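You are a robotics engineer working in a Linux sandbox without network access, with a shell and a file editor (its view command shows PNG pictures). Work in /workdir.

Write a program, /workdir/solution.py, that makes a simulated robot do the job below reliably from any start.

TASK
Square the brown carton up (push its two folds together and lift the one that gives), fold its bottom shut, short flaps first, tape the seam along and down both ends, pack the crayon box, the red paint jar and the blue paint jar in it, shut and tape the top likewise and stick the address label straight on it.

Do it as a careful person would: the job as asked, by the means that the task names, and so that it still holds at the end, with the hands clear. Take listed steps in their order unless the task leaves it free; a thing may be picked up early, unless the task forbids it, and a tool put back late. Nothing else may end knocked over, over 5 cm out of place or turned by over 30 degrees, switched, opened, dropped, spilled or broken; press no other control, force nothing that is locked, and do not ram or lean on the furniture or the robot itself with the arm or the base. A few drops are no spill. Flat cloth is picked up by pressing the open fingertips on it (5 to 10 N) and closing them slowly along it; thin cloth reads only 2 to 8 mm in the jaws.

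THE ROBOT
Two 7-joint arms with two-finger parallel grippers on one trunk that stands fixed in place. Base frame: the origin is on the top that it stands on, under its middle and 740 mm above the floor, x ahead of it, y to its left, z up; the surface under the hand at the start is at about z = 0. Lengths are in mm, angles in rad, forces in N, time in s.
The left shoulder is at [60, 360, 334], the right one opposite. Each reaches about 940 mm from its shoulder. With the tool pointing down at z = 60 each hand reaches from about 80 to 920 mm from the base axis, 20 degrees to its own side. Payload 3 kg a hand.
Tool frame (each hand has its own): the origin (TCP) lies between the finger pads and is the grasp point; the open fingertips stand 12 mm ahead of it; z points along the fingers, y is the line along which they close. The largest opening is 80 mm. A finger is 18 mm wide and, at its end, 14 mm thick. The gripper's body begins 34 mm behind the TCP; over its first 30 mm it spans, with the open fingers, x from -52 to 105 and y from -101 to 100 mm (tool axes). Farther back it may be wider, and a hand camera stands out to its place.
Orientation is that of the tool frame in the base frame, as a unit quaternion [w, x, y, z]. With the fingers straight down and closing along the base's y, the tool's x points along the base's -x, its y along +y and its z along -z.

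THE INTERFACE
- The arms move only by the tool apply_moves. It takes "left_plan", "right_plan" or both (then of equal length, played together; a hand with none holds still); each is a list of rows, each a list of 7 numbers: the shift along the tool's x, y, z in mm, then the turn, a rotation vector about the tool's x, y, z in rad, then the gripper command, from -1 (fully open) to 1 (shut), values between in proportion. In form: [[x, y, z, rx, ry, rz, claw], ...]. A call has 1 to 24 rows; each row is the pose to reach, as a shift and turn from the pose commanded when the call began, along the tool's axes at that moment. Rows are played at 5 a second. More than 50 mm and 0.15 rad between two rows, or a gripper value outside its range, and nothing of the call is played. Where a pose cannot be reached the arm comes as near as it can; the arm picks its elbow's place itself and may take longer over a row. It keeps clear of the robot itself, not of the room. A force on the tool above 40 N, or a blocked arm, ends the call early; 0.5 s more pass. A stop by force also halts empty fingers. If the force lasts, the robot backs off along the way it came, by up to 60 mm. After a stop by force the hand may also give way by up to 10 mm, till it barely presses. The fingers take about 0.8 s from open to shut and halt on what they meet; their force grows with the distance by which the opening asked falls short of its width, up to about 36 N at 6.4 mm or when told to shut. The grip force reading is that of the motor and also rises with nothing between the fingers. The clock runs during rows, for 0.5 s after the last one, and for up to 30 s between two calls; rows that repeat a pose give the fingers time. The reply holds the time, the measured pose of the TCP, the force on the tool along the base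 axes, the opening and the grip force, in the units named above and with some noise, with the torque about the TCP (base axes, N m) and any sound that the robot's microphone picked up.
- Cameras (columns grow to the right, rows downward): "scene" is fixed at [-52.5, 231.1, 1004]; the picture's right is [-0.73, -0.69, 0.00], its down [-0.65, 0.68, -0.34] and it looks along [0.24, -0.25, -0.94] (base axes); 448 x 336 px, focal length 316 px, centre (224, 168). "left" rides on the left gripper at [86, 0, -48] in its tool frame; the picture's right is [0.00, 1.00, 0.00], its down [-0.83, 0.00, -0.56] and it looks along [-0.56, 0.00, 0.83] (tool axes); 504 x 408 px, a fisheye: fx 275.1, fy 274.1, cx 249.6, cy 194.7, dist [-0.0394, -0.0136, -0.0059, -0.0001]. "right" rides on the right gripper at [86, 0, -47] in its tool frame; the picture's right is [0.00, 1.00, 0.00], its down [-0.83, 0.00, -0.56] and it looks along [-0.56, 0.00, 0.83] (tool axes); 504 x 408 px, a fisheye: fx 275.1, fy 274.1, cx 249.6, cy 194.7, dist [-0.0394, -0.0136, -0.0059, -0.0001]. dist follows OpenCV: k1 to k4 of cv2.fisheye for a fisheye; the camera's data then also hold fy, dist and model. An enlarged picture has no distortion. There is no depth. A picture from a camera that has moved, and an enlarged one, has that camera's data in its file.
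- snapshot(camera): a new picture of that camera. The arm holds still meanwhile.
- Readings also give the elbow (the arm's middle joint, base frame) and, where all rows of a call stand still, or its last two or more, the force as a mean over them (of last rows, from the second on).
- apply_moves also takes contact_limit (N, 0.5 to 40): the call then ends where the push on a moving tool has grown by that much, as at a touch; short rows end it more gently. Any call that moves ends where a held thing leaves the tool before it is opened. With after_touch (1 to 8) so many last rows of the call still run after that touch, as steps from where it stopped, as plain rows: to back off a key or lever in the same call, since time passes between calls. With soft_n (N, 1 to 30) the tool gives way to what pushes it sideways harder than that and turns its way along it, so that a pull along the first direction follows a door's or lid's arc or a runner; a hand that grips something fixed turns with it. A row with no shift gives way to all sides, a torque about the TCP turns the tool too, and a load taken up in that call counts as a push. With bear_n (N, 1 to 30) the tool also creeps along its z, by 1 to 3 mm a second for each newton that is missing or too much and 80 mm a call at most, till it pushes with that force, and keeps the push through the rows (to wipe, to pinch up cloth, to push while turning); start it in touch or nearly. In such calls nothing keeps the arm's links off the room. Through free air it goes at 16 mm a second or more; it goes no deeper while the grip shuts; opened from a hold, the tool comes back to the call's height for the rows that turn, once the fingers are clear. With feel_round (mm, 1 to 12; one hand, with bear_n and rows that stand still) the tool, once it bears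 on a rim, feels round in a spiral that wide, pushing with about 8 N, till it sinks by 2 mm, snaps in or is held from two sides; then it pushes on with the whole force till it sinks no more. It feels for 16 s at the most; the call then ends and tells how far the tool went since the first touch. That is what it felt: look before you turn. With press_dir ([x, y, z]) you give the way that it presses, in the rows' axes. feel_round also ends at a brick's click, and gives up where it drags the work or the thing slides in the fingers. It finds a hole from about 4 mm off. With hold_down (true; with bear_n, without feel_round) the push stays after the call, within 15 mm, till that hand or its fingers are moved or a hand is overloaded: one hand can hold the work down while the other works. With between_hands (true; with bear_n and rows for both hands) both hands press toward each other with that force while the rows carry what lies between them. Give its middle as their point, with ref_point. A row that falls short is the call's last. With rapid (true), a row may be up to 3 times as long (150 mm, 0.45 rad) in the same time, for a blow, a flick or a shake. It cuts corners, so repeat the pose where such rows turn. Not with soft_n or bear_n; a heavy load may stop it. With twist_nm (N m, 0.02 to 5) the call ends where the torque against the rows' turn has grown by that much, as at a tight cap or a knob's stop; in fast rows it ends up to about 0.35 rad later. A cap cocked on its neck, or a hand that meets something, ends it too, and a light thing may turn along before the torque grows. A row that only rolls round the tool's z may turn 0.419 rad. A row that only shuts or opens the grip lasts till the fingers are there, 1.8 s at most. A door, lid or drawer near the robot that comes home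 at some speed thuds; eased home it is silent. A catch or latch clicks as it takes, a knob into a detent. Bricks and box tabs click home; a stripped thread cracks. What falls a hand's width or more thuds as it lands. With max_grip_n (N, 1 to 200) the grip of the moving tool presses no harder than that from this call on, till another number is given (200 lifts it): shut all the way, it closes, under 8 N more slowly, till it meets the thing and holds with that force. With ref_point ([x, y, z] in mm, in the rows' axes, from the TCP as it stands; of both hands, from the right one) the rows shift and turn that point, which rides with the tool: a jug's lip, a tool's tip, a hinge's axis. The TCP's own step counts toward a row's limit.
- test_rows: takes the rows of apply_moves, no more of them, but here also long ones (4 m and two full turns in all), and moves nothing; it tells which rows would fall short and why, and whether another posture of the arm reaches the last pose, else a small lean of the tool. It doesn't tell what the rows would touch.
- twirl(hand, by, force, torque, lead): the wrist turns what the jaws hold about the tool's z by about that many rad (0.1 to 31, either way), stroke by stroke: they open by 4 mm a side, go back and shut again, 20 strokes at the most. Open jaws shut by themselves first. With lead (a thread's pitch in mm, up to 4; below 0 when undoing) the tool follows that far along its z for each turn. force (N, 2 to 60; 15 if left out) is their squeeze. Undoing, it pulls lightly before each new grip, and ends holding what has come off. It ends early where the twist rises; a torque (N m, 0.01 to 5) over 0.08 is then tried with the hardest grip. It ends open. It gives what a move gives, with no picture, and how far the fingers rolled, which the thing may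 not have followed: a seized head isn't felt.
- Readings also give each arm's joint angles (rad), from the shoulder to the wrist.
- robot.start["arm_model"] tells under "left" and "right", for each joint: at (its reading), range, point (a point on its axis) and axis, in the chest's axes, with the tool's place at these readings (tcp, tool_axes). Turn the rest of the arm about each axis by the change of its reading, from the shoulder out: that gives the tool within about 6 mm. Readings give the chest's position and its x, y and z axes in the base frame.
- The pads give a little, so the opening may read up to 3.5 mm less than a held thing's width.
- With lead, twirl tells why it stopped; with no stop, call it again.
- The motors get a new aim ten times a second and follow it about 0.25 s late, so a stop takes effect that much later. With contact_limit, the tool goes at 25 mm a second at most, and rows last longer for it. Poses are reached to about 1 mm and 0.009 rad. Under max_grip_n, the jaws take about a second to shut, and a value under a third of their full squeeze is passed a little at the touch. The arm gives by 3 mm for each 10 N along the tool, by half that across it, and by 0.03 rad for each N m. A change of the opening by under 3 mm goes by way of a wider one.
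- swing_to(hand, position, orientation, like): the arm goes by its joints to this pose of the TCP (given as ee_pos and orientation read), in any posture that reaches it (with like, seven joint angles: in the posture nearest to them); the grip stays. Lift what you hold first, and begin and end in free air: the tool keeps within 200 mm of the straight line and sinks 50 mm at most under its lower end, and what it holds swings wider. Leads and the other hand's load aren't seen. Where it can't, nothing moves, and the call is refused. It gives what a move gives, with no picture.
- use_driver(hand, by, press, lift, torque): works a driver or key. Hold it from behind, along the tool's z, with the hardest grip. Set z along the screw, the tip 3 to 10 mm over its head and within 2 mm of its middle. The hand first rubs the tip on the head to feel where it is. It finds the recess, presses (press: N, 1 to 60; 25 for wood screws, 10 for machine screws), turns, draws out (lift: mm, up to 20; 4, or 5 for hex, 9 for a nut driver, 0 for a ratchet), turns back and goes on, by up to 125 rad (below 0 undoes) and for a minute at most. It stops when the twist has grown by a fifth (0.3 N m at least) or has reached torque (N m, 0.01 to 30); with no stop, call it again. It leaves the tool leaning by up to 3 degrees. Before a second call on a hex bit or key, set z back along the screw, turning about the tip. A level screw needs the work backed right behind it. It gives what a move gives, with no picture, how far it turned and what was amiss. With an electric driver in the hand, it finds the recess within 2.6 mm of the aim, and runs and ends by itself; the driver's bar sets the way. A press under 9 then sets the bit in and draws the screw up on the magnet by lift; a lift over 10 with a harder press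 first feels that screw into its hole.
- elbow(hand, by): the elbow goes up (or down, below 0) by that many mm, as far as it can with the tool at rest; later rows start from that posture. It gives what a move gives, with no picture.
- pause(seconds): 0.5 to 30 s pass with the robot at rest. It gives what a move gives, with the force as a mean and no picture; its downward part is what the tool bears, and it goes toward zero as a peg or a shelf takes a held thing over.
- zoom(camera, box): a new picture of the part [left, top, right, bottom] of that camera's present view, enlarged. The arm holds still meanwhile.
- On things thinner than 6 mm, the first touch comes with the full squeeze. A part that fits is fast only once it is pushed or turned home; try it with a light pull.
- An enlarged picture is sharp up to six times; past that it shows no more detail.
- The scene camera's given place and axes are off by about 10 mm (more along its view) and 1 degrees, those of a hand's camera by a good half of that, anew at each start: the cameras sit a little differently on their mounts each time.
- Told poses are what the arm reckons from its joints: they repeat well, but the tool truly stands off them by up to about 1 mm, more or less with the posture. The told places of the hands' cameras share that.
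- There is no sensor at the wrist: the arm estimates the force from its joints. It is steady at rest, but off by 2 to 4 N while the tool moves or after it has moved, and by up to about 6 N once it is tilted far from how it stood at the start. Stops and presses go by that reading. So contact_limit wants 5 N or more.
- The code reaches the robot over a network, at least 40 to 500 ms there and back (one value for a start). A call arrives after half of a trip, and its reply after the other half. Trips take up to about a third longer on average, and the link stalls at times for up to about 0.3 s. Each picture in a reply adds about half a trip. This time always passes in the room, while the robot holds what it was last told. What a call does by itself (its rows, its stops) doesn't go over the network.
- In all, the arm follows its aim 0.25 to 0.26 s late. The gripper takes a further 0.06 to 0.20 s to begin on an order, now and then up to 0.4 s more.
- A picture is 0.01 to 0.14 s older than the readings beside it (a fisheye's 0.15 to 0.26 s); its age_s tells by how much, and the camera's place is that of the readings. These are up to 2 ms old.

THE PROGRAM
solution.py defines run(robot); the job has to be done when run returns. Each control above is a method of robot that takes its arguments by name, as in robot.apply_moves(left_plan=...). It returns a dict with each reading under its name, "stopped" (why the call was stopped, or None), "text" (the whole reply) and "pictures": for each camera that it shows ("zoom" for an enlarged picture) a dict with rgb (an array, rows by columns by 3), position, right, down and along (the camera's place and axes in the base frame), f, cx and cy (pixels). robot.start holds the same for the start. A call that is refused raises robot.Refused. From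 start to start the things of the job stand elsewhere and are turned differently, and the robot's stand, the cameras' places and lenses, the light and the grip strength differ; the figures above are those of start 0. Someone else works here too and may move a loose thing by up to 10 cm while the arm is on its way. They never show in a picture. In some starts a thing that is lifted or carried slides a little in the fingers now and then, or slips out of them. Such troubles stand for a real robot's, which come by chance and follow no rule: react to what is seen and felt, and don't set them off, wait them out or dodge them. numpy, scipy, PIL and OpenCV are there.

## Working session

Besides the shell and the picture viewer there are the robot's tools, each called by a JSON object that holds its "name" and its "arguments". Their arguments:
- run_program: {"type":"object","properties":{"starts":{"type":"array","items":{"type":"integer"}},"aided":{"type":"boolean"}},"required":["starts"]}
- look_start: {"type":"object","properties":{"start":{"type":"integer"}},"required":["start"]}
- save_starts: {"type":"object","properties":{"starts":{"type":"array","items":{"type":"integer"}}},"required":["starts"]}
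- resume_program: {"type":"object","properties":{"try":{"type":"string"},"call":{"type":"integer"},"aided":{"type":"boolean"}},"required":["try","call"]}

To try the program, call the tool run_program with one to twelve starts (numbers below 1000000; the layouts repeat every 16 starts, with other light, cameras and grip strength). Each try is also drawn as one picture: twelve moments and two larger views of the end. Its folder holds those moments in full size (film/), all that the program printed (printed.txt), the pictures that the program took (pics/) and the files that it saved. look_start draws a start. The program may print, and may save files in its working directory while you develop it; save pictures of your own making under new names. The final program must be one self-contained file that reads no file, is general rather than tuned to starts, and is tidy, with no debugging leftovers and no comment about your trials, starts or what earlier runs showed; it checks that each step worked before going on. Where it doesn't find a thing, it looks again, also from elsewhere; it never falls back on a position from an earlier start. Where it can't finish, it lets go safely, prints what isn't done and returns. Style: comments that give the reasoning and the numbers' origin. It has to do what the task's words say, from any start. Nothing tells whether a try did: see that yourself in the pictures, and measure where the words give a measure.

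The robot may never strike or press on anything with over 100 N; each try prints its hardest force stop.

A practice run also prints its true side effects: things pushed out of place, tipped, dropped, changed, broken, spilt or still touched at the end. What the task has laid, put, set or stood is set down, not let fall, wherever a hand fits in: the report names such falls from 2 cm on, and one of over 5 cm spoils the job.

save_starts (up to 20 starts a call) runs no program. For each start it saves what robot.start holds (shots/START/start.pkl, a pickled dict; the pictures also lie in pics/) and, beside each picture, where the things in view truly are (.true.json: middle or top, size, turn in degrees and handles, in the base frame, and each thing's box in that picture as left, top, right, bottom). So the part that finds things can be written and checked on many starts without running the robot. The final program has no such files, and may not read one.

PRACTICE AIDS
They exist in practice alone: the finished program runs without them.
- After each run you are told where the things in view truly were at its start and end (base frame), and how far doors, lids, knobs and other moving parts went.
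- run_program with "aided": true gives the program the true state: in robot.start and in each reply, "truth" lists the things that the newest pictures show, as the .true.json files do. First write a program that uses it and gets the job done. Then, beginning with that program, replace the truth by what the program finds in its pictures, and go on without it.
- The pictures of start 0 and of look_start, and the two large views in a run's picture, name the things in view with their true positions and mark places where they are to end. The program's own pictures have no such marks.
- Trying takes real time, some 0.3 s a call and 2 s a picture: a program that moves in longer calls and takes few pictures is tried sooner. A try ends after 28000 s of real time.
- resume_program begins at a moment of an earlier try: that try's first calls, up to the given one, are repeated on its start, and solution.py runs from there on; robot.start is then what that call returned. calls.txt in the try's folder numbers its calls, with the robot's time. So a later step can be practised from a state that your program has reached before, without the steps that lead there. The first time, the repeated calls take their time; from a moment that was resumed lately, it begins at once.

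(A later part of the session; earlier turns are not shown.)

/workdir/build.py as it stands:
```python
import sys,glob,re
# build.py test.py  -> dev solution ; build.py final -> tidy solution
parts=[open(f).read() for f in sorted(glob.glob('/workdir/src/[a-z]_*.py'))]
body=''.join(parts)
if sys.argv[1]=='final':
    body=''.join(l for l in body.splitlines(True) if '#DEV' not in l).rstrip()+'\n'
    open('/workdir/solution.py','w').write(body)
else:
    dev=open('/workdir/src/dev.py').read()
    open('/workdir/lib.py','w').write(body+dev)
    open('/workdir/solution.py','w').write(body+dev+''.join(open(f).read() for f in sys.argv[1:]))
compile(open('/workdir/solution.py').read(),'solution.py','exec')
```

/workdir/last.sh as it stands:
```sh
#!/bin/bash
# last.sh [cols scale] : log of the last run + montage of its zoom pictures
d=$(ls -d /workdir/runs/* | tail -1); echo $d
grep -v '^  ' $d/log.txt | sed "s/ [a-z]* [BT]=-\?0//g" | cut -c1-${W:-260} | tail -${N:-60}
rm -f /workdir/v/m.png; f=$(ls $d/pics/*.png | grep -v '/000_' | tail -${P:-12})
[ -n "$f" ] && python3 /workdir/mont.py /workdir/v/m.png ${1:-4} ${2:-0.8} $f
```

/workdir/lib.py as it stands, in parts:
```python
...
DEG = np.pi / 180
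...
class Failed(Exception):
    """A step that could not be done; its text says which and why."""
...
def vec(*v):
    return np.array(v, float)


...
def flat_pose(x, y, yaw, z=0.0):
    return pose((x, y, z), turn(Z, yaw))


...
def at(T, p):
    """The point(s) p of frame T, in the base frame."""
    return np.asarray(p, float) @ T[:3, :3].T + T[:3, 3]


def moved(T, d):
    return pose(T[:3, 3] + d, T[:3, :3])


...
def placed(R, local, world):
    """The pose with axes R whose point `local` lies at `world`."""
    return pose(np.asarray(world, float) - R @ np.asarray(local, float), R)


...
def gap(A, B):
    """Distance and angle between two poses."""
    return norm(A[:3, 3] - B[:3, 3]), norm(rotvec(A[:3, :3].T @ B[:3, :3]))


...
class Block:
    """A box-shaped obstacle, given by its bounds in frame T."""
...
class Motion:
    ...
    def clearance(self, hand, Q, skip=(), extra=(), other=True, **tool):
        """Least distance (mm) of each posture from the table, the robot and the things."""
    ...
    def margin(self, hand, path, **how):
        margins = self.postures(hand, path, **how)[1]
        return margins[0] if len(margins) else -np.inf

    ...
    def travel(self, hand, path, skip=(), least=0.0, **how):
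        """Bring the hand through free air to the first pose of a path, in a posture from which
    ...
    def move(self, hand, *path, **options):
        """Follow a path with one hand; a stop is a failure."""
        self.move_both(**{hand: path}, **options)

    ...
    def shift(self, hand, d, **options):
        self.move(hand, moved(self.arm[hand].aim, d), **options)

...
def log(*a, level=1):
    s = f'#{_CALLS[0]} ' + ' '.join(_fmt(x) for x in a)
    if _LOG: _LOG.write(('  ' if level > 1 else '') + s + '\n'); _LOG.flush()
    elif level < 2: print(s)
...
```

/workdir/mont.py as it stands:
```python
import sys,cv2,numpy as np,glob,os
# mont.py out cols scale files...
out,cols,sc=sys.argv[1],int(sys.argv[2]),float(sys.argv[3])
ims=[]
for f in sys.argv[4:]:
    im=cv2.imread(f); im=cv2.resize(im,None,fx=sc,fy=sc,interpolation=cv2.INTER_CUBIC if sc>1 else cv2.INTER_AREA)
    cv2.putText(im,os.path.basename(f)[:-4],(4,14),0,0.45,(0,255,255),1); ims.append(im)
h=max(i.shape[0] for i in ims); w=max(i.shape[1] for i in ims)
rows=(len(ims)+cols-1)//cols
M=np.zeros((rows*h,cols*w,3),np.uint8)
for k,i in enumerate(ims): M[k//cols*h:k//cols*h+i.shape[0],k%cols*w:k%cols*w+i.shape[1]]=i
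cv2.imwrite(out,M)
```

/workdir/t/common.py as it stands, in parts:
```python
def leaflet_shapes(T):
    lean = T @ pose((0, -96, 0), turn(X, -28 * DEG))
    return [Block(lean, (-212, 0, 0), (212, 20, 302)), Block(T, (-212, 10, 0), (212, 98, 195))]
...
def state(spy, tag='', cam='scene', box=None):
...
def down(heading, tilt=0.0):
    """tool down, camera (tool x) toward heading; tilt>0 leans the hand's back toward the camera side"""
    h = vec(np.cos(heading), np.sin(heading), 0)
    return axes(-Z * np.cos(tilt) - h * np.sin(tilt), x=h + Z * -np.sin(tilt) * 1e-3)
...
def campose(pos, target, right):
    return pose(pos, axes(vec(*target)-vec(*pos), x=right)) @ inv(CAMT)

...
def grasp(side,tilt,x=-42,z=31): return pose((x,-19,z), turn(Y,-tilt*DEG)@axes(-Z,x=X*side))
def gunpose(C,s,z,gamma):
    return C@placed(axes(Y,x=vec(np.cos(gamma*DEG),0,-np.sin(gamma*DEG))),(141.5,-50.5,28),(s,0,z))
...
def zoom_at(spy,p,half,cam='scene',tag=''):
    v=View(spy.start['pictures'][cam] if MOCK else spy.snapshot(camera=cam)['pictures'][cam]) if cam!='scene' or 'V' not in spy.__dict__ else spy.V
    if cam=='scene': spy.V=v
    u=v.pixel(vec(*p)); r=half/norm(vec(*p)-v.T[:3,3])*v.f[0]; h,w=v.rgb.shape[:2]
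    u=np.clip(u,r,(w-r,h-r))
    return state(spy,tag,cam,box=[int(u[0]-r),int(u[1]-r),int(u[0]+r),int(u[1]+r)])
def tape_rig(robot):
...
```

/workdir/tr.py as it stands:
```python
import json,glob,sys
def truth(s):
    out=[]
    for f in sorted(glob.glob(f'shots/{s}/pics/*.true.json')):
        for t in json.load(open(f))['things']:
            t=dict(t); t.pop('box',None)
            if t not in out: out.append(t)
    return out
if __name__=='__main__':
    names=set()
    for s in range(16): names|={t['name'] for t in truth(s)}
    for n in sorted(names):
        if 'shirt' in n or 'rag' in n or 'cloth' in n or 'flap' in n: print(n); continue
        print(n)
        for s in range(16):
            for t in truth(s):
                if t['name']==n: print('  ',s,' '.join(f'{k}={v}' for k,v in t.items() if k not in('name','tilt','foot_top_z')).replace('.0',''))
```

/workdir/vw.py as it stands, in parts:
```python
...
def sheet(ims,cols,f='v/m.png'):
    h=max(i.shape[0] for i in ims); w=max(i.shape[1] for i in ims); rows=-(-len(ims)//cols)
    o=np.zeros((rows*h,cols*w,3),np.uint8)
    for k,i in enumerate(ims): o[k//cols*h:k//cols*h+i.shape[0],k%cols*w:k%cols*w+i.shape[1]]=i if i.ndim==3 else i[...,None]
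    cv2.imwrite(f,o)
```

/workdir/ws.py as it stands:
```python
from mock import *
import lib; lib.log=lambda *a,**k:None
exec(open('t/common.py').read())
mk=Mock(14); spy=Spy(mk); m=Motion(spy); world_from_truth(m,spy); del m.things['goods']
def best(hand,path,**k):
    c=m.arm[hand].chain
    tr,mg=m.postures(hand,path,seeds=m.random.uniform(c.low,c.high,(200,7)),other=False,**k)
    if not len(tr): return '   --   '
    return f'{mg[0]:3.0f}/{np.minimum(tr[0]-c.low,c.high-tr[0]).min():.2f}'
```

```bash
cd /workdir && P=6 ./last.sh 3 0.9
```

```text
/workdir/runs/031_start14
#2 TEXT heard: rip
#2 (-108 -45 50) None roller [-114.2 -0.19 -47.8] gam 51.3 F [-11.5 0.60 0.00] M [0.23 1.17 0.24] w 22.1 LF [2.99 0.21 12.1]
#4 STATE  back B=90 back T=1 back wall=91 brown carton [398.0, -130.0, 119.0] yaw -64.0 tilt 90; front B=90 left B=90 left wall=89 red tape gun [568.0, -318.0, 204.0] yaw 115.0 tilt 90; right B=90 right wall=89
#4    gun off [0.13 -0.27 1.96]
#5 TEXT heard: rip
#5 (-108 -25 50) None roller [-113.3 0.05 -29.1] gam 51.2 F [-5.91 0.66 -3.30] M [0.22 1.29 -0.15] w 22.1 LF [3.14 -1.09 11.7]
#6 STATE  back B=90 back T=1 back wall=91 brown carton [398.0, -130.0, 119.0] yaw -64.0 tilt 90; front B=90 left B=90 left wall=89 red tape gun [568.0, -317.0, 222.0] yaw 115.0 tilt 90; right B=90 right wall=89
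#6    gun off [0.30 -0.68 1.53]
#7 TEXT heard: rip
#7 (-108 -5 50) None roller [-113.2 -0.13 -8.47] gam 51.2 F [-7.41 -1.06 -5.40] M [0.05 1.15 0.18] w 22.1 LF [3.41 -1.00 11.9]
#8 STATE  back B=90 back T=1 back wall=91 brown carton [398.0, -130.0, 119.0] yaw -64.0 tilt 90; front B=90 left B=90 left wall=89 red tape gun [568.0, -317.0, 242.0] yaw 116.0 tilt 90; right B=90 right wall=89
#8    gun off [0.16 -0.50 0.93]
#9 TEXT heard: rip
#9 (-106 11 55) None roller [-103.2 -0.29 13.6] gam 54.1 F [1.71 -1.06 -2.40] M [0.16 0.09 0.17] w 21.8 LF [3.81 -1.08 11.8]
#10 STATE  back B=90 back T=1 back wall=91 brown carton [398.0, -130.0, 119.0] yaw -64.0 tilt 90; front B=90 left B=90 left wall=89 red tape gun [562.0, -304.0, 271.0] yaw 115.0 tilt 91; right B=90 right wall=89
#10    gun off [0.45 -0.54 1.54]
#11 (-90 10 70) None roller [-86.7 -0.08 12.7] gam 69.0 F [1.16 -0.12 -1.80] M [0.22 -0.10 0.17] w 21.8 LF [3.54 -0.73 11.9]
#12 STATE  back B=90 back T=1 back wall=91 brown carton [398.0, -130.0, 119.0] yaw -64.0 tilt 90; front B=90 left B=90 left wall=89 red tape gun [543.0, -265.0, 299.0] yaw 115.0 tilt 90; right B=90 right wall=89
#12    gun off [1.15 -0.73 1.31]
#13 (-70 10 85) None roller [-67.4 -0.32 12.4] gam 84.2 F [0.37 -1.07 -1.20] M [0.32 -0.20 0.20] w 21.8 LF [2.96 -0.55 11.6]
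#14 STATE  back B=90 back T=1 back wall=91 brown carton [398.0, -130.0, 119.0] yaw -64.0 tilt 90; front B=90 left B=90 left wall=89 red tape gun [520.0, -218.0, 320.0] yaw 110.0 tilt 91; right B=90 right wall=89
#14    gun off [1.01 -0.95 1.00]
#14 ((red tape gun {'name': 'red tape gun', 'centre': [520.0, -218.0, 320.0], 'size': [307.0, 125.0, 58.0], 'yaw': 110.0, 'tilt': 91, 'foot_top_z': [161.0, 479.0], 'handles': [[515.0, -211.0, 415.0]], 'call': 14}))
```

View /workdir/v/m.png

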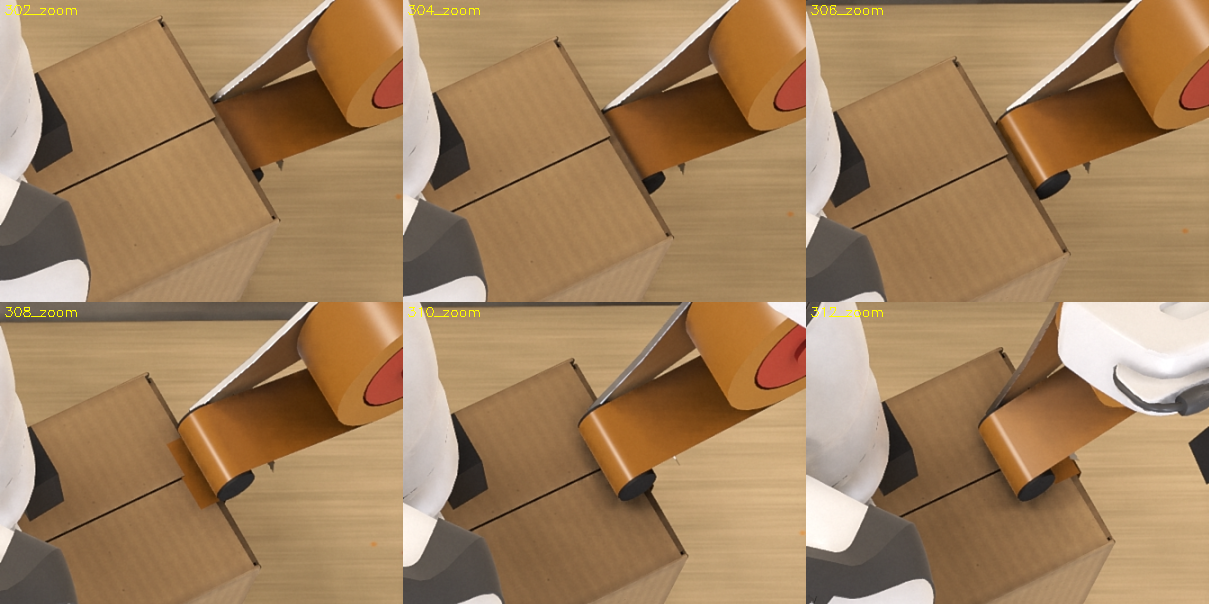

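```bash
cd /workdir && P=3 ./last.sh 3 1.4 >/dev/null; ls runs/031_start14/film; python3 -c "
from PIL import Image; print(Image.open('runs/031_start14/film.png').size)"
```

```text
00_296s.png
01_296s.png
02_314s.png
03_314s.png
04_314s.png
05_331s.png
06_331s.png
07_338s.png
08_338s.png
09_338s.png
10_350s.png
11_350s.png
(1280, 1000)
```

View /workdir/v/m.png

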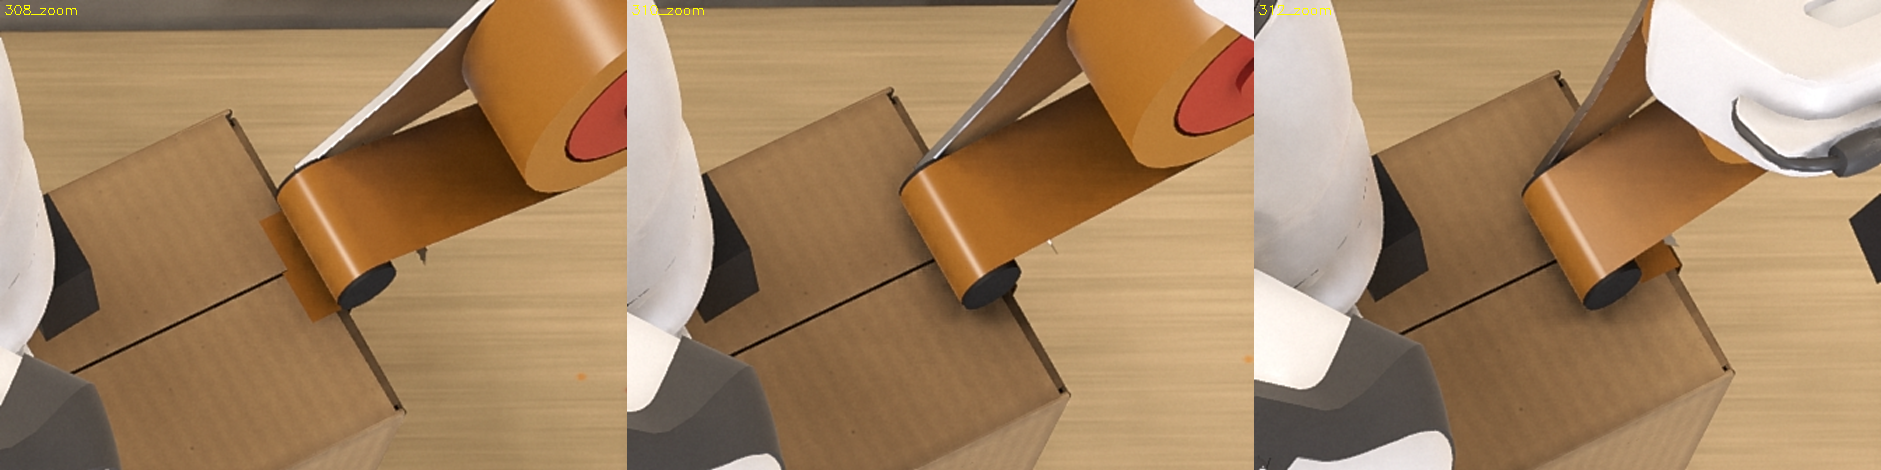

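View /workdir/runs/031_start14/film.png

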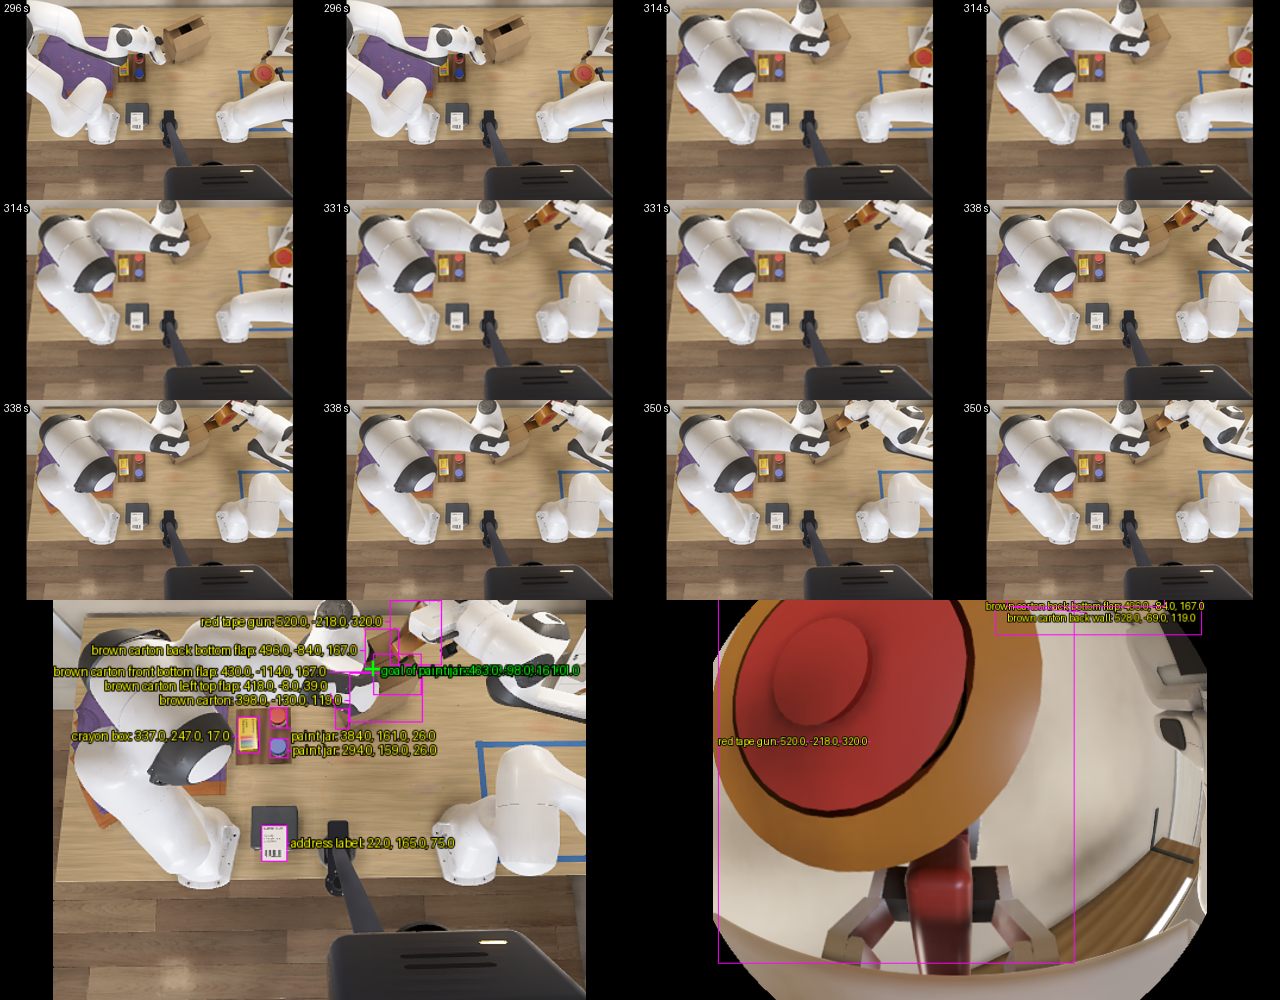

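```bash
cd /workdir && cat > t/e17.py <<'EOF'
def run(robot):
    spy,m,L,R,C,g,go=tape_rig(robot)
    state(spy,cam='left')
    go((-60,30,90)); state(spy,cam='left'); go((-60,70,90),(-160,90,90),speed=80)
    m.shift('left',Z*80); m.things['carton']=[Block(C,(-104,-76,-171),(104,76,50))]
    m.shift('right',vec(-40,-150,30))
    T=campose(at(C,(-190,90,70)),at(C,(-104,0,-20)),-C[:3,1])
    m.travel('left',[T]); zoom_at(spy,at(C,(-104,0,-25)),70,'left')
EOF
python3 build.py t/common.py t/e17.py && python3 mock.py 14 030 031 | tail -3
```

```text
#8 travel left [504.1 -272.0 158.9] margins []
#8 travel left [504.1 -272.0 158.9] margins []
#8 travel left [504.1 -272.0 158.9] margins []Traceback (most recent call last):
  File "/workdir/mock.py", line 42, in <module>
    g['run'](m); print('mock ok',m.t,'s',m.n,'calls')
    ~~~~~~~~^^^
  File "/workdir/solution.py", line 769, in run
    m.travel('left',[T]); zoom_at(spy,at(C,(-104,0,-25)),70,'left')
    ~~~~~~~~^^^^^^^^^^^^
  File "/workdir/solution.py", line 420, in travel
    raise Failed(f"the {hand} hand found no way to {np.round(path[0][:3, 3])}")
<run_path>.Failed: the left hand found no way to [ 504. -272.  159.]
```

```bash
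cd /workdir && cat >> t/common.py <<'EOF'
def look_from(m,hand,target,pos,n=8):
    Ts=[campose(pos,target,vec(np.cos(a),np.sin(a),0.01)) for a in np.arange(n)*2*np.pi/n]
    Ts.sort(key=lambda T:gap(T,m.arm[hand].T)[1]+3*T[2,2])
    for T in Ts:
        if m.margin(hand,[T])>25: return m.travel(hand,[T])
    raise Failed('no look')
EOF
sed -i "s/    T=campose.*//; s/m.travel('left',\[T\])/look_from(m,'left',at(C,(-104,0,-20)),at(C,(-210,60,120)))/" t/e17.py
python3 build.py t/common.py t/e17.py && python3 mock.py 14 030 031 | tail -3
```

```text
#4 STATE  
#5 (-160 90 90) None roller [-160.0 -0.00 90.0] gam 90.0 F [0.00 0.00 0.00] M [0.00 0.00 0.00] w 0.00 LF [0.00 0.00 0.00]
#6 STATE  Traceback (most recent call last):
  File "/workdir/mock.py", line 42, in <module>
    g['run'](m); print('mock ok',m.t,'s',m.n,'calls')
    ~~~~~~~~^^^
  File "/workdir/solution.py", line 775, in run
    look_from(m,'left',at(C,(-104,0,-20)),at(C,(-210,60,120))); zoom_at(spy,at(C,(-104,0,-25)),70,'left')
    ~~~~~~~~~^^^^^^^^^^^^^^^^^^^^^^^^^^^^^^^^^^^^^^^^^^^^^^^^^
  File "/workdir/solution.py", line 767, in look_from
    raise Failed('no look')
<run_path>.Failed: no look
```

{"name": "resume_program", "arguments": {"try": "031_start14", "call": 259, "aided": true}}

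```text
start 14: the program crashed; ended at 360 s after 9 calls; force stops 0; side effects: parcel gun is still touched; picture: runs/032_start14/film.png
truly, at the start (base frame, mm): crayon box middle [337.0, 247.0, 17.0], turned -176.0 degrees; brown carton inside top [68.0, -165.0, 74.0], turned -90.0 degrees; paint jar middle [384.0, 161.0, 26.0], turned -179.0 degrees; paint jar middle [294.0, 159.0, 26.0], turned -179.0 degrees; address label middle [22.0, 165.0, 75.0], turned -90.0 degrees; carton leaflet middle [510.0, -165.0, 133.0], turned -90.0 degrees; goods board middle [338.0, 205.0, 3.0], turned -179.0 degrees; purple painting shirt middle [370.0, 541.0, 6.0], its own corners (two of the hem, then the upper outer ends) [[203.0, 310.0, 8.0], [536.0, 310.0, 3.0], [622.0, 655.0, 3.0], [118.0, 655.0, 8.0]], the middle of its top edge [370.0, 744.0, 6.0], 100% lying open; orange painting shirt middle [330.0, 541.0, 2.0], its own corners (two of the hem, then the upper outer ends) [[163.0, 310.0, 2.0], [497.0, 310.0, 2.0], [582.0, 656.0, 2.0], [78.0, 656.0, 3.0]], the middle of its top edge [330.0, 744.0, 2.0], 100% lying open
truly, at the end (base frame, mm): brown carton middle [398.0, -130.0, 119.0], turned -64.0 degrees; crayon box middle [337.0, 247.0, 17.0], turned -176.0 degrees; brown carton inside top [462.0, -98.0, 161.0], turned -64.0 degrees; paint jar middle [384.0, 161.0, 26.0], turned -179.0 degrees; paint jar middle [294.0, 159.0, 26.0], turned -179.0 degrees; address label middle [22.0, 165.0, 75.0], turned -90.0 degrees; red tape gun middle [514.0, -438.0, 434.0], turned 7.0 degrees; brown carton left bottom flap middle [433.0, -40.0, 163.0], turned to 90.0 degrees (shut 90.0, open 0.0); brown carton back bottom flap middle [496.0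, -84.0, 167.0], turned to 90.3 degrees (shut 90.0, open 0.0); brown carton front bottom flap middle [430.0, -114.0, 167.0], turned to 90.3 degrees (shut 90.0, open 0.0); brown carton left wall middle [418.0, -8.0, 119.0], turned to 88.9 degrees (shut 90.0, open 0.0); brown carton right bottom flap middle [492.0, -158.0, 163.0], turned to 90.0 degrees (shut 90.0, open 0.0); brown carton back wall middle [528.0, -69.0, 119.0], turned to 91.1 degrees (shut 90.0, open 0.0); brown carton right wall middle [508.0, -191.0, 119.0], turned to 88.9 degrees (shut 90.0, open 0.0); brown carton left top flap middle [418.0, -8.0, 39.0], turned to 0.2 degrees (shut 90.0, open 0.0); brown carton front top flap middle [398.0, -130.0, 35.0], turned to 1.0 degrees (shut 90.0, open 0.0)
truly, parts that move: brown carton left bottom flap turns from 90 (shut) to 0 (open) degrees: 89.6 at the start, 89.6 to 90 on the way, 90 at the end; brown carton back bottom flap turns from 90 (shut) to 0 (open) degrees: 88 at the start, 88 to 90.3 on the way, 90.3 at the end; brown carton front bottom flap turns from 90 (shut) to 0 (open) degrees: 88.2 at the start, 88.2 to 90.3 on the way, 90.3 at the end; brown carton left wall turns from 90 (shut) to 0 (open) degrees: 88.9 at the start, 88.9 to 88.9 on the way, 88.9 at the end; brown carton back wall turns from 90 (shut) to 0 (open) degrees: 91.1 at the start, 91.1 to 91.1 on the way, 91.1 at the end; brown carton right bottom flap turns from 90 (shut) to 0 (open) degrees: 89.6 at the start, 89.6 to 90 on the way, 90 at the end; brown carton left top flap turns from 90 (shut) to 0 (open) degrees: 0.2 at the start, 0.2 to 0.2 on the way, 0.2 at the end; brown carton right wall turns from 90 (shut) to 0 (open) degrees: 88.9 at the start, 88.9 to 88.9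 on the way, 88.9 at the end
Traceback (most recent call last):
  File "solution.py", line 775, in run
    look_from(m,'left',at(C,(-104,0,-20)),at(C,(-210,60,120))); zoom_at(spy,at(C,(-104,0,-25)),70,'left')
    ~~~~~~~~~^^^^^^^^^^^^^^^^^^^^^^^^^^^^^^^^^^^^^^^^^^^^^^^^^
  File "solution.py", line 767, in look_from
    raise Failed('no look')
<run_path>.Failed: no look
```

```bash
cd /workdir && P=7 ./last.sh 4 0.9 | grep -v STATE
```

```text
/workdir/runs/032_start14
#2 (-60 30 90) None roller [-59.3 0.92 30.2] gam 89.8 F [-0.42 1.43 -0.40] M [0.38 -0.31 0.23] w 21.8 LF [2.78 -0.69 11.2]
#4    gun off [1.50 -0.29 0.46]
#6 TEXT heard: snap
#6 (-160 90 90) None roller [-159.8 0.21 90.2] gam 89.8 F [2.69 -0.87 -0.60] M [0.42 -0.15 -0.13] w 21.8 LF [3.49 -0.59 11.3]
#7    gun off [1.59 -0.81 0.48]
```

View /workdir/v/m.png

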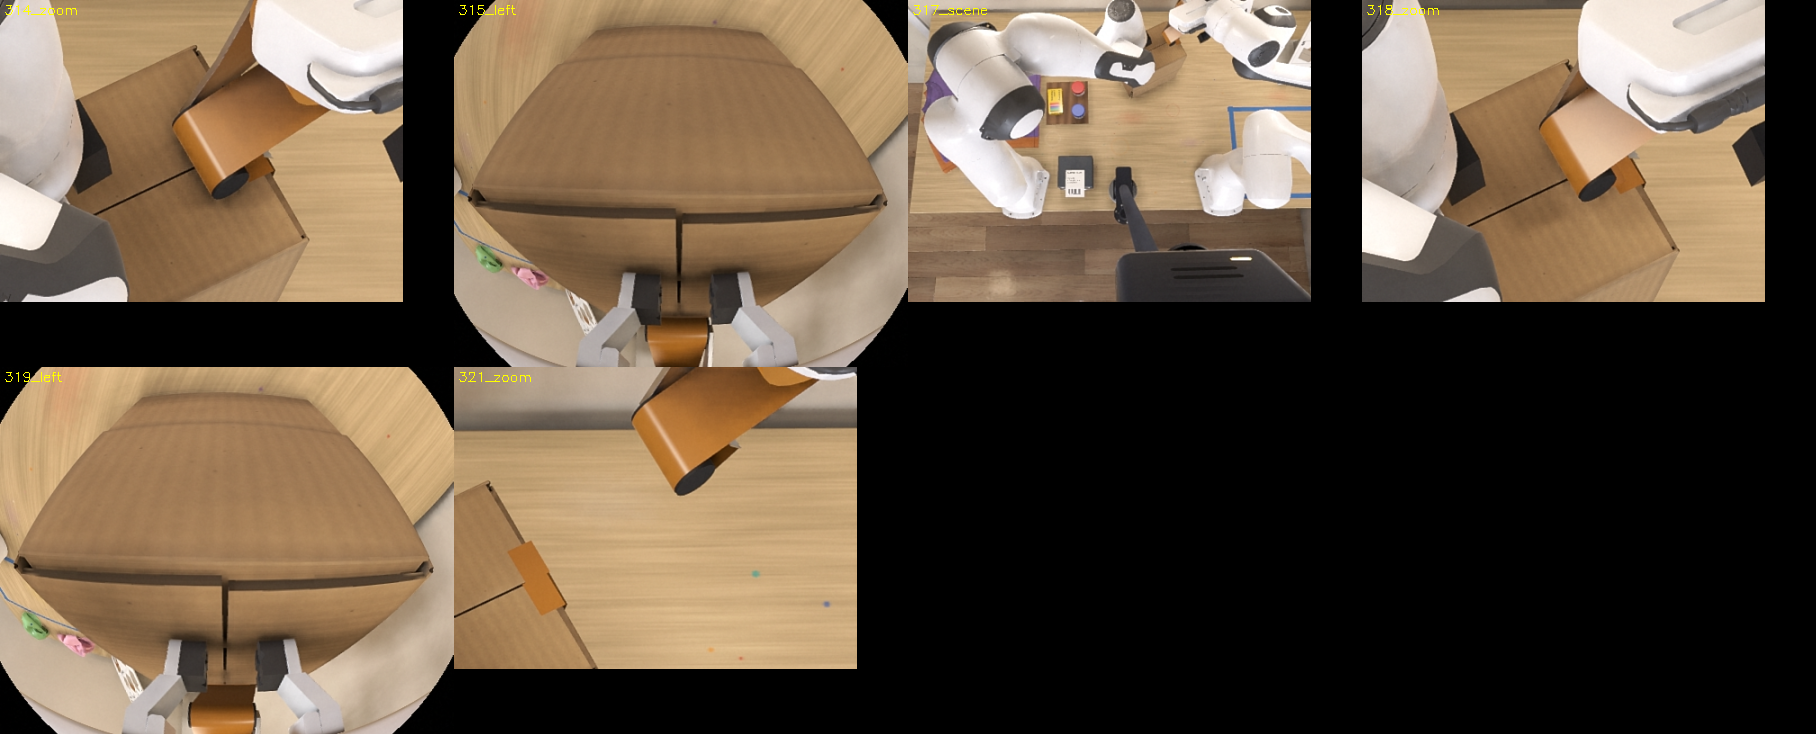

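```bash
cd /workdir
cat > s2.py <<'EOF'
from ws import *
import sys
m.things['leaflet'] = leaflet_shapes(flat_pose(510,-820,-90*DEG)); del m.things['gun']
P=((-135,-50,80),(-114,-50,80),(-114,12,80),(-70,12,85),(116,12,100),(116,0,146),(116,-55,146),(130,-55,120))
for xy in eval(sys.argv[1]):
  for side,t in ((1,24),):
    o=[]
    for head in (75,90,105,120,135,150,240,255,270,285):
        v=[m.margin('right',[gunpose(flat_pose(*xy,head*DEG,z),*a)@grasp(side,t) for a in P],other=False,opening=18,seeds=m.random.uniform(m.arm['right'].chain.low,m.arm['right'].chain.high,(150,7))) for z in (169,100)]
        o.append('/'.join(f'{x:3.0f}' if x>-99 else '  -' for x in v))
    print(xy,' '.join(o),flush=True)
EOF
(python3 s2.py "[(x,y) for x in (300,350,400) for y in (-30,-110,-190)]" > /tmp/o1 &  python3 s2.py "[(x,y) for x in (450,500,550) for y in (-30,-110,-190,-270)]" >/tmp/o2; wait); cat /tmp/o1 /tmp/o2
```

```text
(300, -30)   -/  -   -/  -   -/  - -14/  - -55/-57 -57/-61   -/  0  29/ 29  51/ 48  38/ 38
(300, -110)   -/  -   -/  -   -/  -   -/  - -56/  -   -/  -   9/ 11  37/ 35  50/ 49  44/ 39
(300, -190)   -/  -   -/  -   -/  -   -/  -   -/  -   -/  -  20/ 24  47/ 45  40/ 37  25/  4
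(350, -30)   -/  -   -/  -   -/  -   8/  2 -34/-40 -27/-38  11/ 13  44/ 43  31/ 52  19/ 19
(350, -110)   -/  -   -/  -   -/  -  -3/  - -35/-64   0/  -  20/ 20  49/ 49  52/ 44  19/ 19
(350, -190)   -/  -   -/  -   -/  - -51/  -   -/  -   -/  -  20/ 20  40/ 12  35/ 17  19/ 19
(400, -30)   -/  -   -/  -   8/  2  25/ 13  -2/-12   5/ -7 -30/-30  -1/ -1  47/ 41 -31/-31
(400, -110)   -/  -   -/  -   0/  -  14/  6  -8/-20   1/  - -30/-30  -1/ -1  47/ 39 -31/-31
(400, -190)   -/  -   -/  -   7/  - -22/  -   0/  -   -/  - -30/-30  -1/-10  36/  7 -31/-31
(450, -30) -66/  -  -5/ -3  22/  5  30/  -  34/ 10  24/ 10 -80/-80   -/  -   -/  -   -/  -
(450, -110)   -/  -   2/  -  22/ 10  25/ 19  19/ 15   0/  1 -80/-80 -51/-51  -3/ -3 -81/-81
(450, -190)   -/  -   0/  -  18/  5  12/  7   0/ -3   -/  - -80/-80 -51/-51  -3/ -3 -81/-81
(450, -270)   -/  -  12/  -   2/  0   5/  -   -/  -   -/  - -80/-80 -51/-56 -15/-15 -81/-81
(500, -30) -10/  -   5/ 10  31/  8  34/ 22  32/ 26 -23/-23   -/  -   -/  -   -/  -   -/  -
(500, -110)   -/  -   7/  0  20/  9  34/ 19  23/ 17 -23/  -   -/  -   -/  -   -/  -   -/  -
(500, -190) -10/  -  10/  7  27/ 12  25/ 18   8/  7   -/  -   -/  -   -/  - -53/-53   -/  -
(500, -270)  -6/ -3  22/  9  25/ 14  14/  6   -/  -   -/  -   -/  -   -/  - -53/-53   -/  -
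(550, -30)   4/  7  28/  6  31/ 11  32/ 26 -18/-18 -73/-73   -/  -   -/  -   -/  -   -/  -
(550, -110)  10/  9  24/  7   4/ 12  11/  9 -18/-18 -73/  -   -/  -   -/  -   -/  -   -/  -
(550, -190)  12/  -  28/  0  35/-32  28/ 13 -18/-18   -/  -   -/  -   -/  -   -/  -   -/  -
(550, -270)  19/  4  27/ 11  36/ 24  20/  8   -/  -   -/  -   -/  -   -/  -   -/  -   -/  -
```

```bash
cd /workdir && cat > t/e18.py <<'EOF'
def run(robot):
    spy,m,L,R,C,g,go=tape_rig(robot)
    go((-68,6,85),look=False); go((-40,6,88))
    S=C@placed(down(-np.pi/2,32*DEG),(9,0,12.4),(30,-65,-2))
    m.shift('left',Z*25); 
    log(m.margin('left',[L.aim,moved(S,Z*25),S],seeds=[L.q],skip=('carton',)))
    m.move('left',(moved(S,Z*25),70)); m.move('left',moved(S,-Z*4),speed=30); log(L.force,m.clearance('left',L.q,('carton',)))
    go((30,6,92),speed=50); go((95,6,105),speed=50);log(m.clearance('right',R.q,('carton',)))
    go((100,7,130),(104,7,148)); go((109,4,148),(112,-3,148)); go((112,-25,148));go((112,-55,148)); log(m.clearance('right',R.q,('carton',)),R.q)
    go((116,-55,140)); go((122,-55,130)); go((128,-55,120)); go((134,-55,110)); go((134,-75,110))
EOF
python3 build.py t/common.py t/e18.py && python3 mock.py 14 030 031 | grep -v STATE | cut -c1-100
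```

```text
#1 (-68 6 85) None roller [-68.0 -0.00 6.04] gam 85.0 F [0.00 0.00 0.00] M [0.00 0.00 0.00] w 0.00 L
#2 (-40 6 88) None roller [-40.0 0.01 6.01] gam 88.0 F [0.00 0.00 0.00] M [0.00 0.00 0.00] w 0.00 LF
#4 28.1
#6 [0.00 0.00 0.00] [30.9]
#7 (30 6 92) None roller [30.0 0.00 6.00] gam 92.0 F [0.00 0.00 0.00] M [0.00 0.00 0.00] w 0.00 LF [
#9 (95 6 105) None roller [95.0 0.00 6.00] gam 105.0 F [0.00 0.00 0.00] M [0.00 0.00 0.00] w 0.00 LF
#10 [17.6]
#12 (104 7 148) None roller [104.0 -0.00 7.00] gam 148.0 F [0.00 0.00 0.00] M [0.00 0.00 0.00] w 0.0
#14 (112 -3 148) None roller [112.0 -0.00 -3.00] gam 148.0 F [0.00 0.00 0.00] M [0.00 0.00 0.00] w 0
#16 (112 -25 148) None roller [112.0 -0.00 -25.0] gam 148.0 F [0.00 0.00 0.00] M [0.00 0.00 0.00] w 
#18 (112 -55 148) None roller [112.0 -0.00 -55.0] gam 148.0 F [0.00 0.00 0.00] M [0.00 0.00 0.00] w 
#19 [39.4] [0.16 0.52 1.22 2.38 -2.02 1.59 1.40]
#20 (116 -55 140) None roller [116.0 -0.00 -55.0] gam 140.0 F [0.00 0.00 0.00] M [0.00 0.00 0.00] w 
#22 (122 -55 130) None roller [122.0 -0.00 -55.0] gam 130.0 F [0.00 0.00 0.00] M [0.00 0.00 0.00] w 
#24 (128 -55 120) None roller [128.0 0.00 -55.0] gam 120.0 F [0.00 0.00 0.00] M [0.00 0.00 0.00] w 0
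#26 (134 -55 110) None roller [134.0 0.00 -55.0] gam 110.0 F [0.00 0.00 0.00] M [0.00 0.00 0.00] w 0
#28 (134 -75 110) None roller [134.0 0.00 -75.0] gam 110.0 F [0.00 0.00 0.00] M [0.00 0.00 0.00] w 0
mock ok 29.900000000000002 s 30 calls
```

{"name": "resume_program", "arguments": {"try": "031_start14", "call": 259, "aided": true}}

```text
start 14: the program ran to its end; ended at 387 s after 30 calls; force stops 0; side effects: parcel back bottom is still touched; parcel gun is still touched; picture: runs/033_start14/film.png
truly, at the start (base frame, mm): crayon box middle [337.0, 247.0, 17.0], turned -176.0 degrees; brown carton inside top [68.0, -165.0, 74.0], turned -90.0 degrees; paint jar middle [384.0, 161.0, 26.0], turned -179.0 degrees; paint jar middle [294.0, 159.0, 26.0], turned -179.0 degrees; address label middle [22.0, 165.0, 75.0], turned -90.0 degrees; carton leaflet middle [510.0, -165.0, 133.0], turned -90.0 degrees; goods board middle [338.0, 205.0, 3.0], turned -179.0 degrees; purple painting shirt middle [370.0, 541.0, 6.0], its own corners (two of the hem, then the upper outer ends) [[203.0, 310.0, 8.0], [536.0, 310.0, 3.0], [622.0, 655.0, 3.0], [118.0, 655.0, 8.0]], the middle of its top edge [370.0, 744.0, 6.0], 100% lying open; orange painting shirt middle [330.0, 541.0, 2.0], its own corners (two of the hem, then the upper outer ends) [[163.0, 310.0, 2.0], [497.0, 310.0, 2.0], [582.0, 656.0, 2.0], [78.0, 656.0, 3.0]], the middle of its top edge [330.0, 744.0, 2.0], 100% lying open
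truly, at the end (base frame, mm): brown carton middle [401.0, -132.0, 119.0], turned -63.0 degrees; crayon box middle [337.0, 247.0, 17.0], turned -176.0 degrees; brown carton inside top [465.0, -100.0, 161.0], turned -63.0 degrees; paint jar middle [384.0, 161.0, 26.0], turned -179.0 degrees; paint jar middle [294.0, 159.0, 26.0], turned -179.0 degrees; address label middle [22.0, 165.0, 75.0], turned -90.0 degrees; brown carton back bottom flap middle [498.0, -86.0, 167.0], turned to 90.3 degrees (shut 90.0, open 0.0); red tape gun middle [402.0, 31.0, 253.0], turned -44.0 degrees; brown carton back wall middle [530.0, -70.0, 119.0], turned to 91.1 degrees (shut 90.0, open 0.0); brown carton left bottom flap middle [435.0, -42.0, 163.0], turned to 90.0 degrees (shut 90.0, open 0.0); brown carton front bottom flap middle [432.0, -116.0, 167.0], turned to 90.3 degrees (shut 90.0, open 0.0); brown carton right bottom flap middle [495.0, -160.0, 163.0], turned to 90.0 degrees (shut 90.0, open 0.0); brown carton left wall middle [420.0, -10.0, 119.0], turned to 88.9 degrees (shut 90.0, open 0.0); brown carton right wall middle [511.0, -192.0, 119.0], turned to 88.9 degrees (shut 90.0, open 0.0); brown carton left top flap middle [420.0, -10.0, 39.0], turned to 0.2 degrees (shut 90.0, open 0.0); goods board middle [338.0, 205.0, 3.0], turned -179.0 degrees
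truly, parts that move: brown carton left bottom flap turns from 90 (shut) to 0 (open) degrees: 90 at the start, 90 to 90.3 on the way, 90 at the end; brown carton back bottom flap turns from 90 (shut) to 0 (open) degrees: 90.3 at the start, 90.3 to 90.4 on the way, 90.3 at the end; brown carton front bottom flap turns from 90 (shut) to 0 (open) degrees: 90.3 at the start, 90.3 to 90.3 on the way, 90.3 at the end; brown carton left wall turns from 90 (shut) to 0 (open) degrees: 88.9 at the start, 88.9 to 88.9 on the way, 88.9 at the end; brown carton back wall turns from 90 (shut) to 0 (open) degrees: 91.1 at the start, 91.1 to 91.1 on the way, 91.1 at the end; brown carton right bottom flap turns from 90 (shut) to 0 (open) degrees: 90 at the start, 90 to 90.2 on the way, 90 at the end; brown carton left top flap turns from 90 (shut) to 0 (open) degrees: 0.2 at the start, 0.2 to 0.2 on the way, 0.2 at the end; brown carton right wall turns from 90 (shut) to 0 (open) degrees: 88.9 at the start, 88.9 to 88.9 on the way, 88.9 at the end
```

```bash
cd /workdir && P=12 ./last.sh 4 0.9 | sed 's/STATE.*brown carton/ /; s/tilt 90;.*//'
```

```text
/workdir/runs/033_start14
#1 TEXT heard: rip
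#1 (-68 6 85) None roller [-66.1 0.68 8.75] gam 84.4 F [0.73 -1.25 7.20] M [0.42 -0.30 0.11] w 21.8 LF [2.78 -0.46 11.6]
#2 TEXT heard: rip
#2 (-40 6 88) None roller [-38.6 0.70 8.77] gam 87.6 F [-0.21 -1.12 4.80] M [0.26 -0.36 0.20] w 21.8 LF [2.77 0.21 11.4]
#4   [398.0, -130.0, 119.0] yaw -64.0 
#4    gun off [0.61 -0.87 0.96]
#5 39.0
#7 [-4.60 4.90 20.4] [29.6]
#8 TEXT heard: rip, rip
#8 (30 6 92) None roller [29.8 0.54 8.73] gam 91.9 F [-0.93 -0.77 10.7] M [0.51 -0.28 0.27] w 21.8 LF [5.71 1.44 19.9]
#9   [399.0, -129.0, 119.0] yaw -64.0 
#9    gun off [1.57 -0.90 0.14]
#10 TEXT the left forearm leant on something, up to 7 N
#10 TEXT heard: rip, rip
#10 (95 6 105) None roller [93.7 -0.22 9.04] gam 105.4 F [2.10 -0.02 9.10] M [0.31 -0.15 0.03] w 21.8 LF [4.70 -0.18 19.2]
#11   [400.0, -129.0, 119.0] yaw -64.0 
#11    gun off [1.42 -4.40 1.13]
#11 [18.0]
#13 (104 7 148) None roller [104.4 -0.28 6.65] gam 147.9 F [3.49 -0.37 1.30] M [0.24 -0.56 0.26] w 21.8 LF [5.48 1.66 19.8]
#14   [399.0, -130.0, 119.0] yaw -64.0 
#14    gun off [1.99 -4.88 -0.59]
#15 (112 -3 148) None roller [113.9 0.74 -3.93] gam 147.7 F [3.59 -1.53 -0.50] M [0.27 -0.86 0.21] w 21.8 LF [4.95 1.48 19.4]
#16   [399.0, -130.0, 119.0] yaw -64.0 
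#16    gun off [2.37 -4.42 -0.40]
#17 (112 -25 148) None roller [114.1 0.92 -27.1] gam 147.4 F [4.33 0.45 -1.30] M [0.42 -0.93 0.18] w 21.8 LF [4.46 1.61 19.0]
#18   [400.0, -130.0, 119.0] yaw -64.0 
#18    gun off [2.39 -5.08 -0.73]
#19 (112 -55 148) None roller [114.2 1.10 -57.1] gam 147.4 F [4.85 -2.37 -1.20] M [0.34 -0.98 0.05] w 21.8 LF [4.23 1.61 19.0]
#20   [400.0, -130.0, 119.0] yaw -64.0 
#20    gun off [1.40 -4.82 -0.73]
#20 [39.7] [0.17 0.50 1.20 2.38 -2.00 1.56 1.41]
#21 (116 -55 140) None roller [116.0 0.90 -54.9] gam 140.0 F [1.17 -0.35 -2.80] M [0.29 -0.43 0.17] w 21.8 LF [4.59 1.43 19.0]
#22   [400.0, -130.0, 119.0] yaw -64.0 
#22    gun off [2.12 -5.15 -0.69]
#23 (122 -55 130) None roller [121.4 1.20 -55.1] gam 130.3 F [2.14 0.96 -3.20] M [0.31 -0.45 -0.02] w 21.8 LF [4.64 1.30 18.9]
#24   [400.0, -130.0, 119.0] yaw -64.0 
#24    gun off [1.79 -5.21 0.55]
#25 (128 -55 120) None roller [127.9 0.43 -54.4] gam 120.2 F [3.00 -0.02 1.30] M [0.67 -0.47 -0.13] w 21.8 LF [4.33 1.12 18.5]
#26   [400.0, -130.0, 119.0] yaw -64.0 
#26    gun off [2.13 -4.51 0.67]
#27 (134 -55 110) None roller [133.4 0.49 -54.7] gam 110.2 F [3.37 -1.53 -2.80] M [0.30 -0.20 -0.17] w 21.8 LF [4.11 0.89 18.2]
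#28   [400.0, -130.0, 119.0] yaw -64.0 
#28    gun off [1.70 -4.60 0.48]
#29 (134 -75 110) None roller [145.3 1.28 -68.9] gam 108.7 F [16.5 0.16 16.8] M [0.56 -1.00 0.05] w 21.8 LF [-0.58 -0.05 17.1]
#30   [400.0, -132.0, 119.0] yaw -63.0 
#30    gun off [1.54 -5.30 0.66]
```

View /workdir/v/m.png

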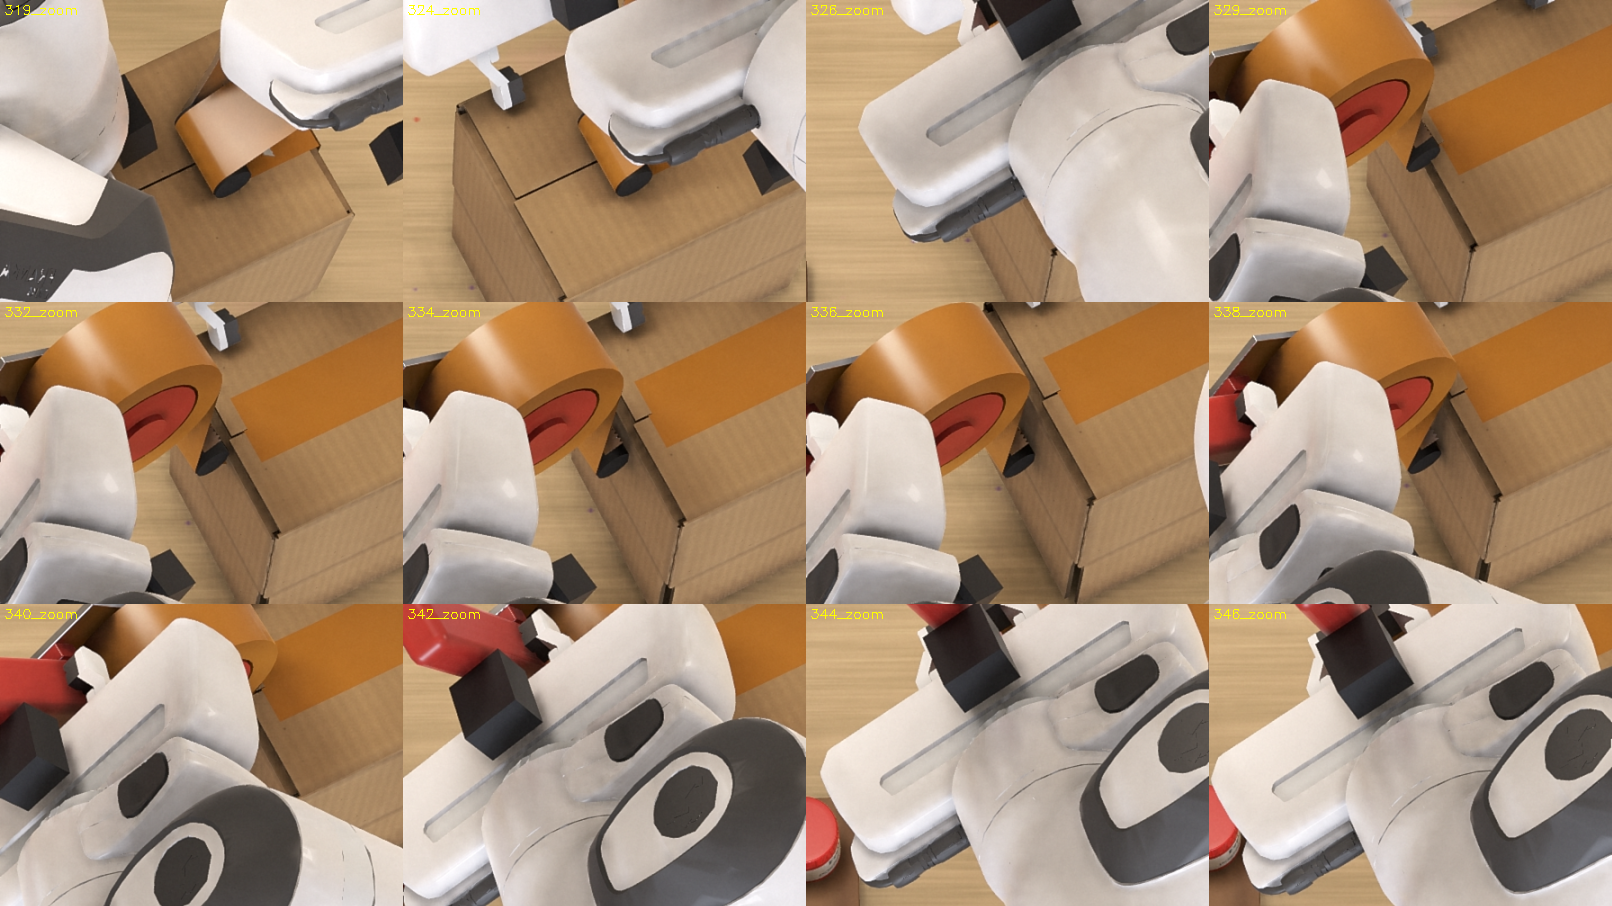

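```bash
cd /workdir && python3 - <<'EOF'
from vw import *
ims=[]
for f,(x,y) in (('033_start14/pics/329_zoom',(235,165)),('033_start14/pics/332_zoom',(235,165)),('033_start14/pics/336_zoom',(235,165)),('033_start14/pics/319_zoom',(280,170)),('032_start14/pics/318_zoom',(270,190)),('032_start14/pics/319_left',(250,360)),('032_start14/pics/321_zoom',(270,100)),('031_start14/pics/302_zoom',(290,170))):
    im=cv2.imread('runs/'+f+'.png'); im=cv2.copyMakeBorder(im,0,60,0,0,0)[y-55:y+55,x-55:x+55]; ims.append(cv2.resize(im,None,fx=4,fy=4,interpolation=cv2.INTER_CUBIC))
sheet(ims,4)
EOF
```

```text
(no output)
```

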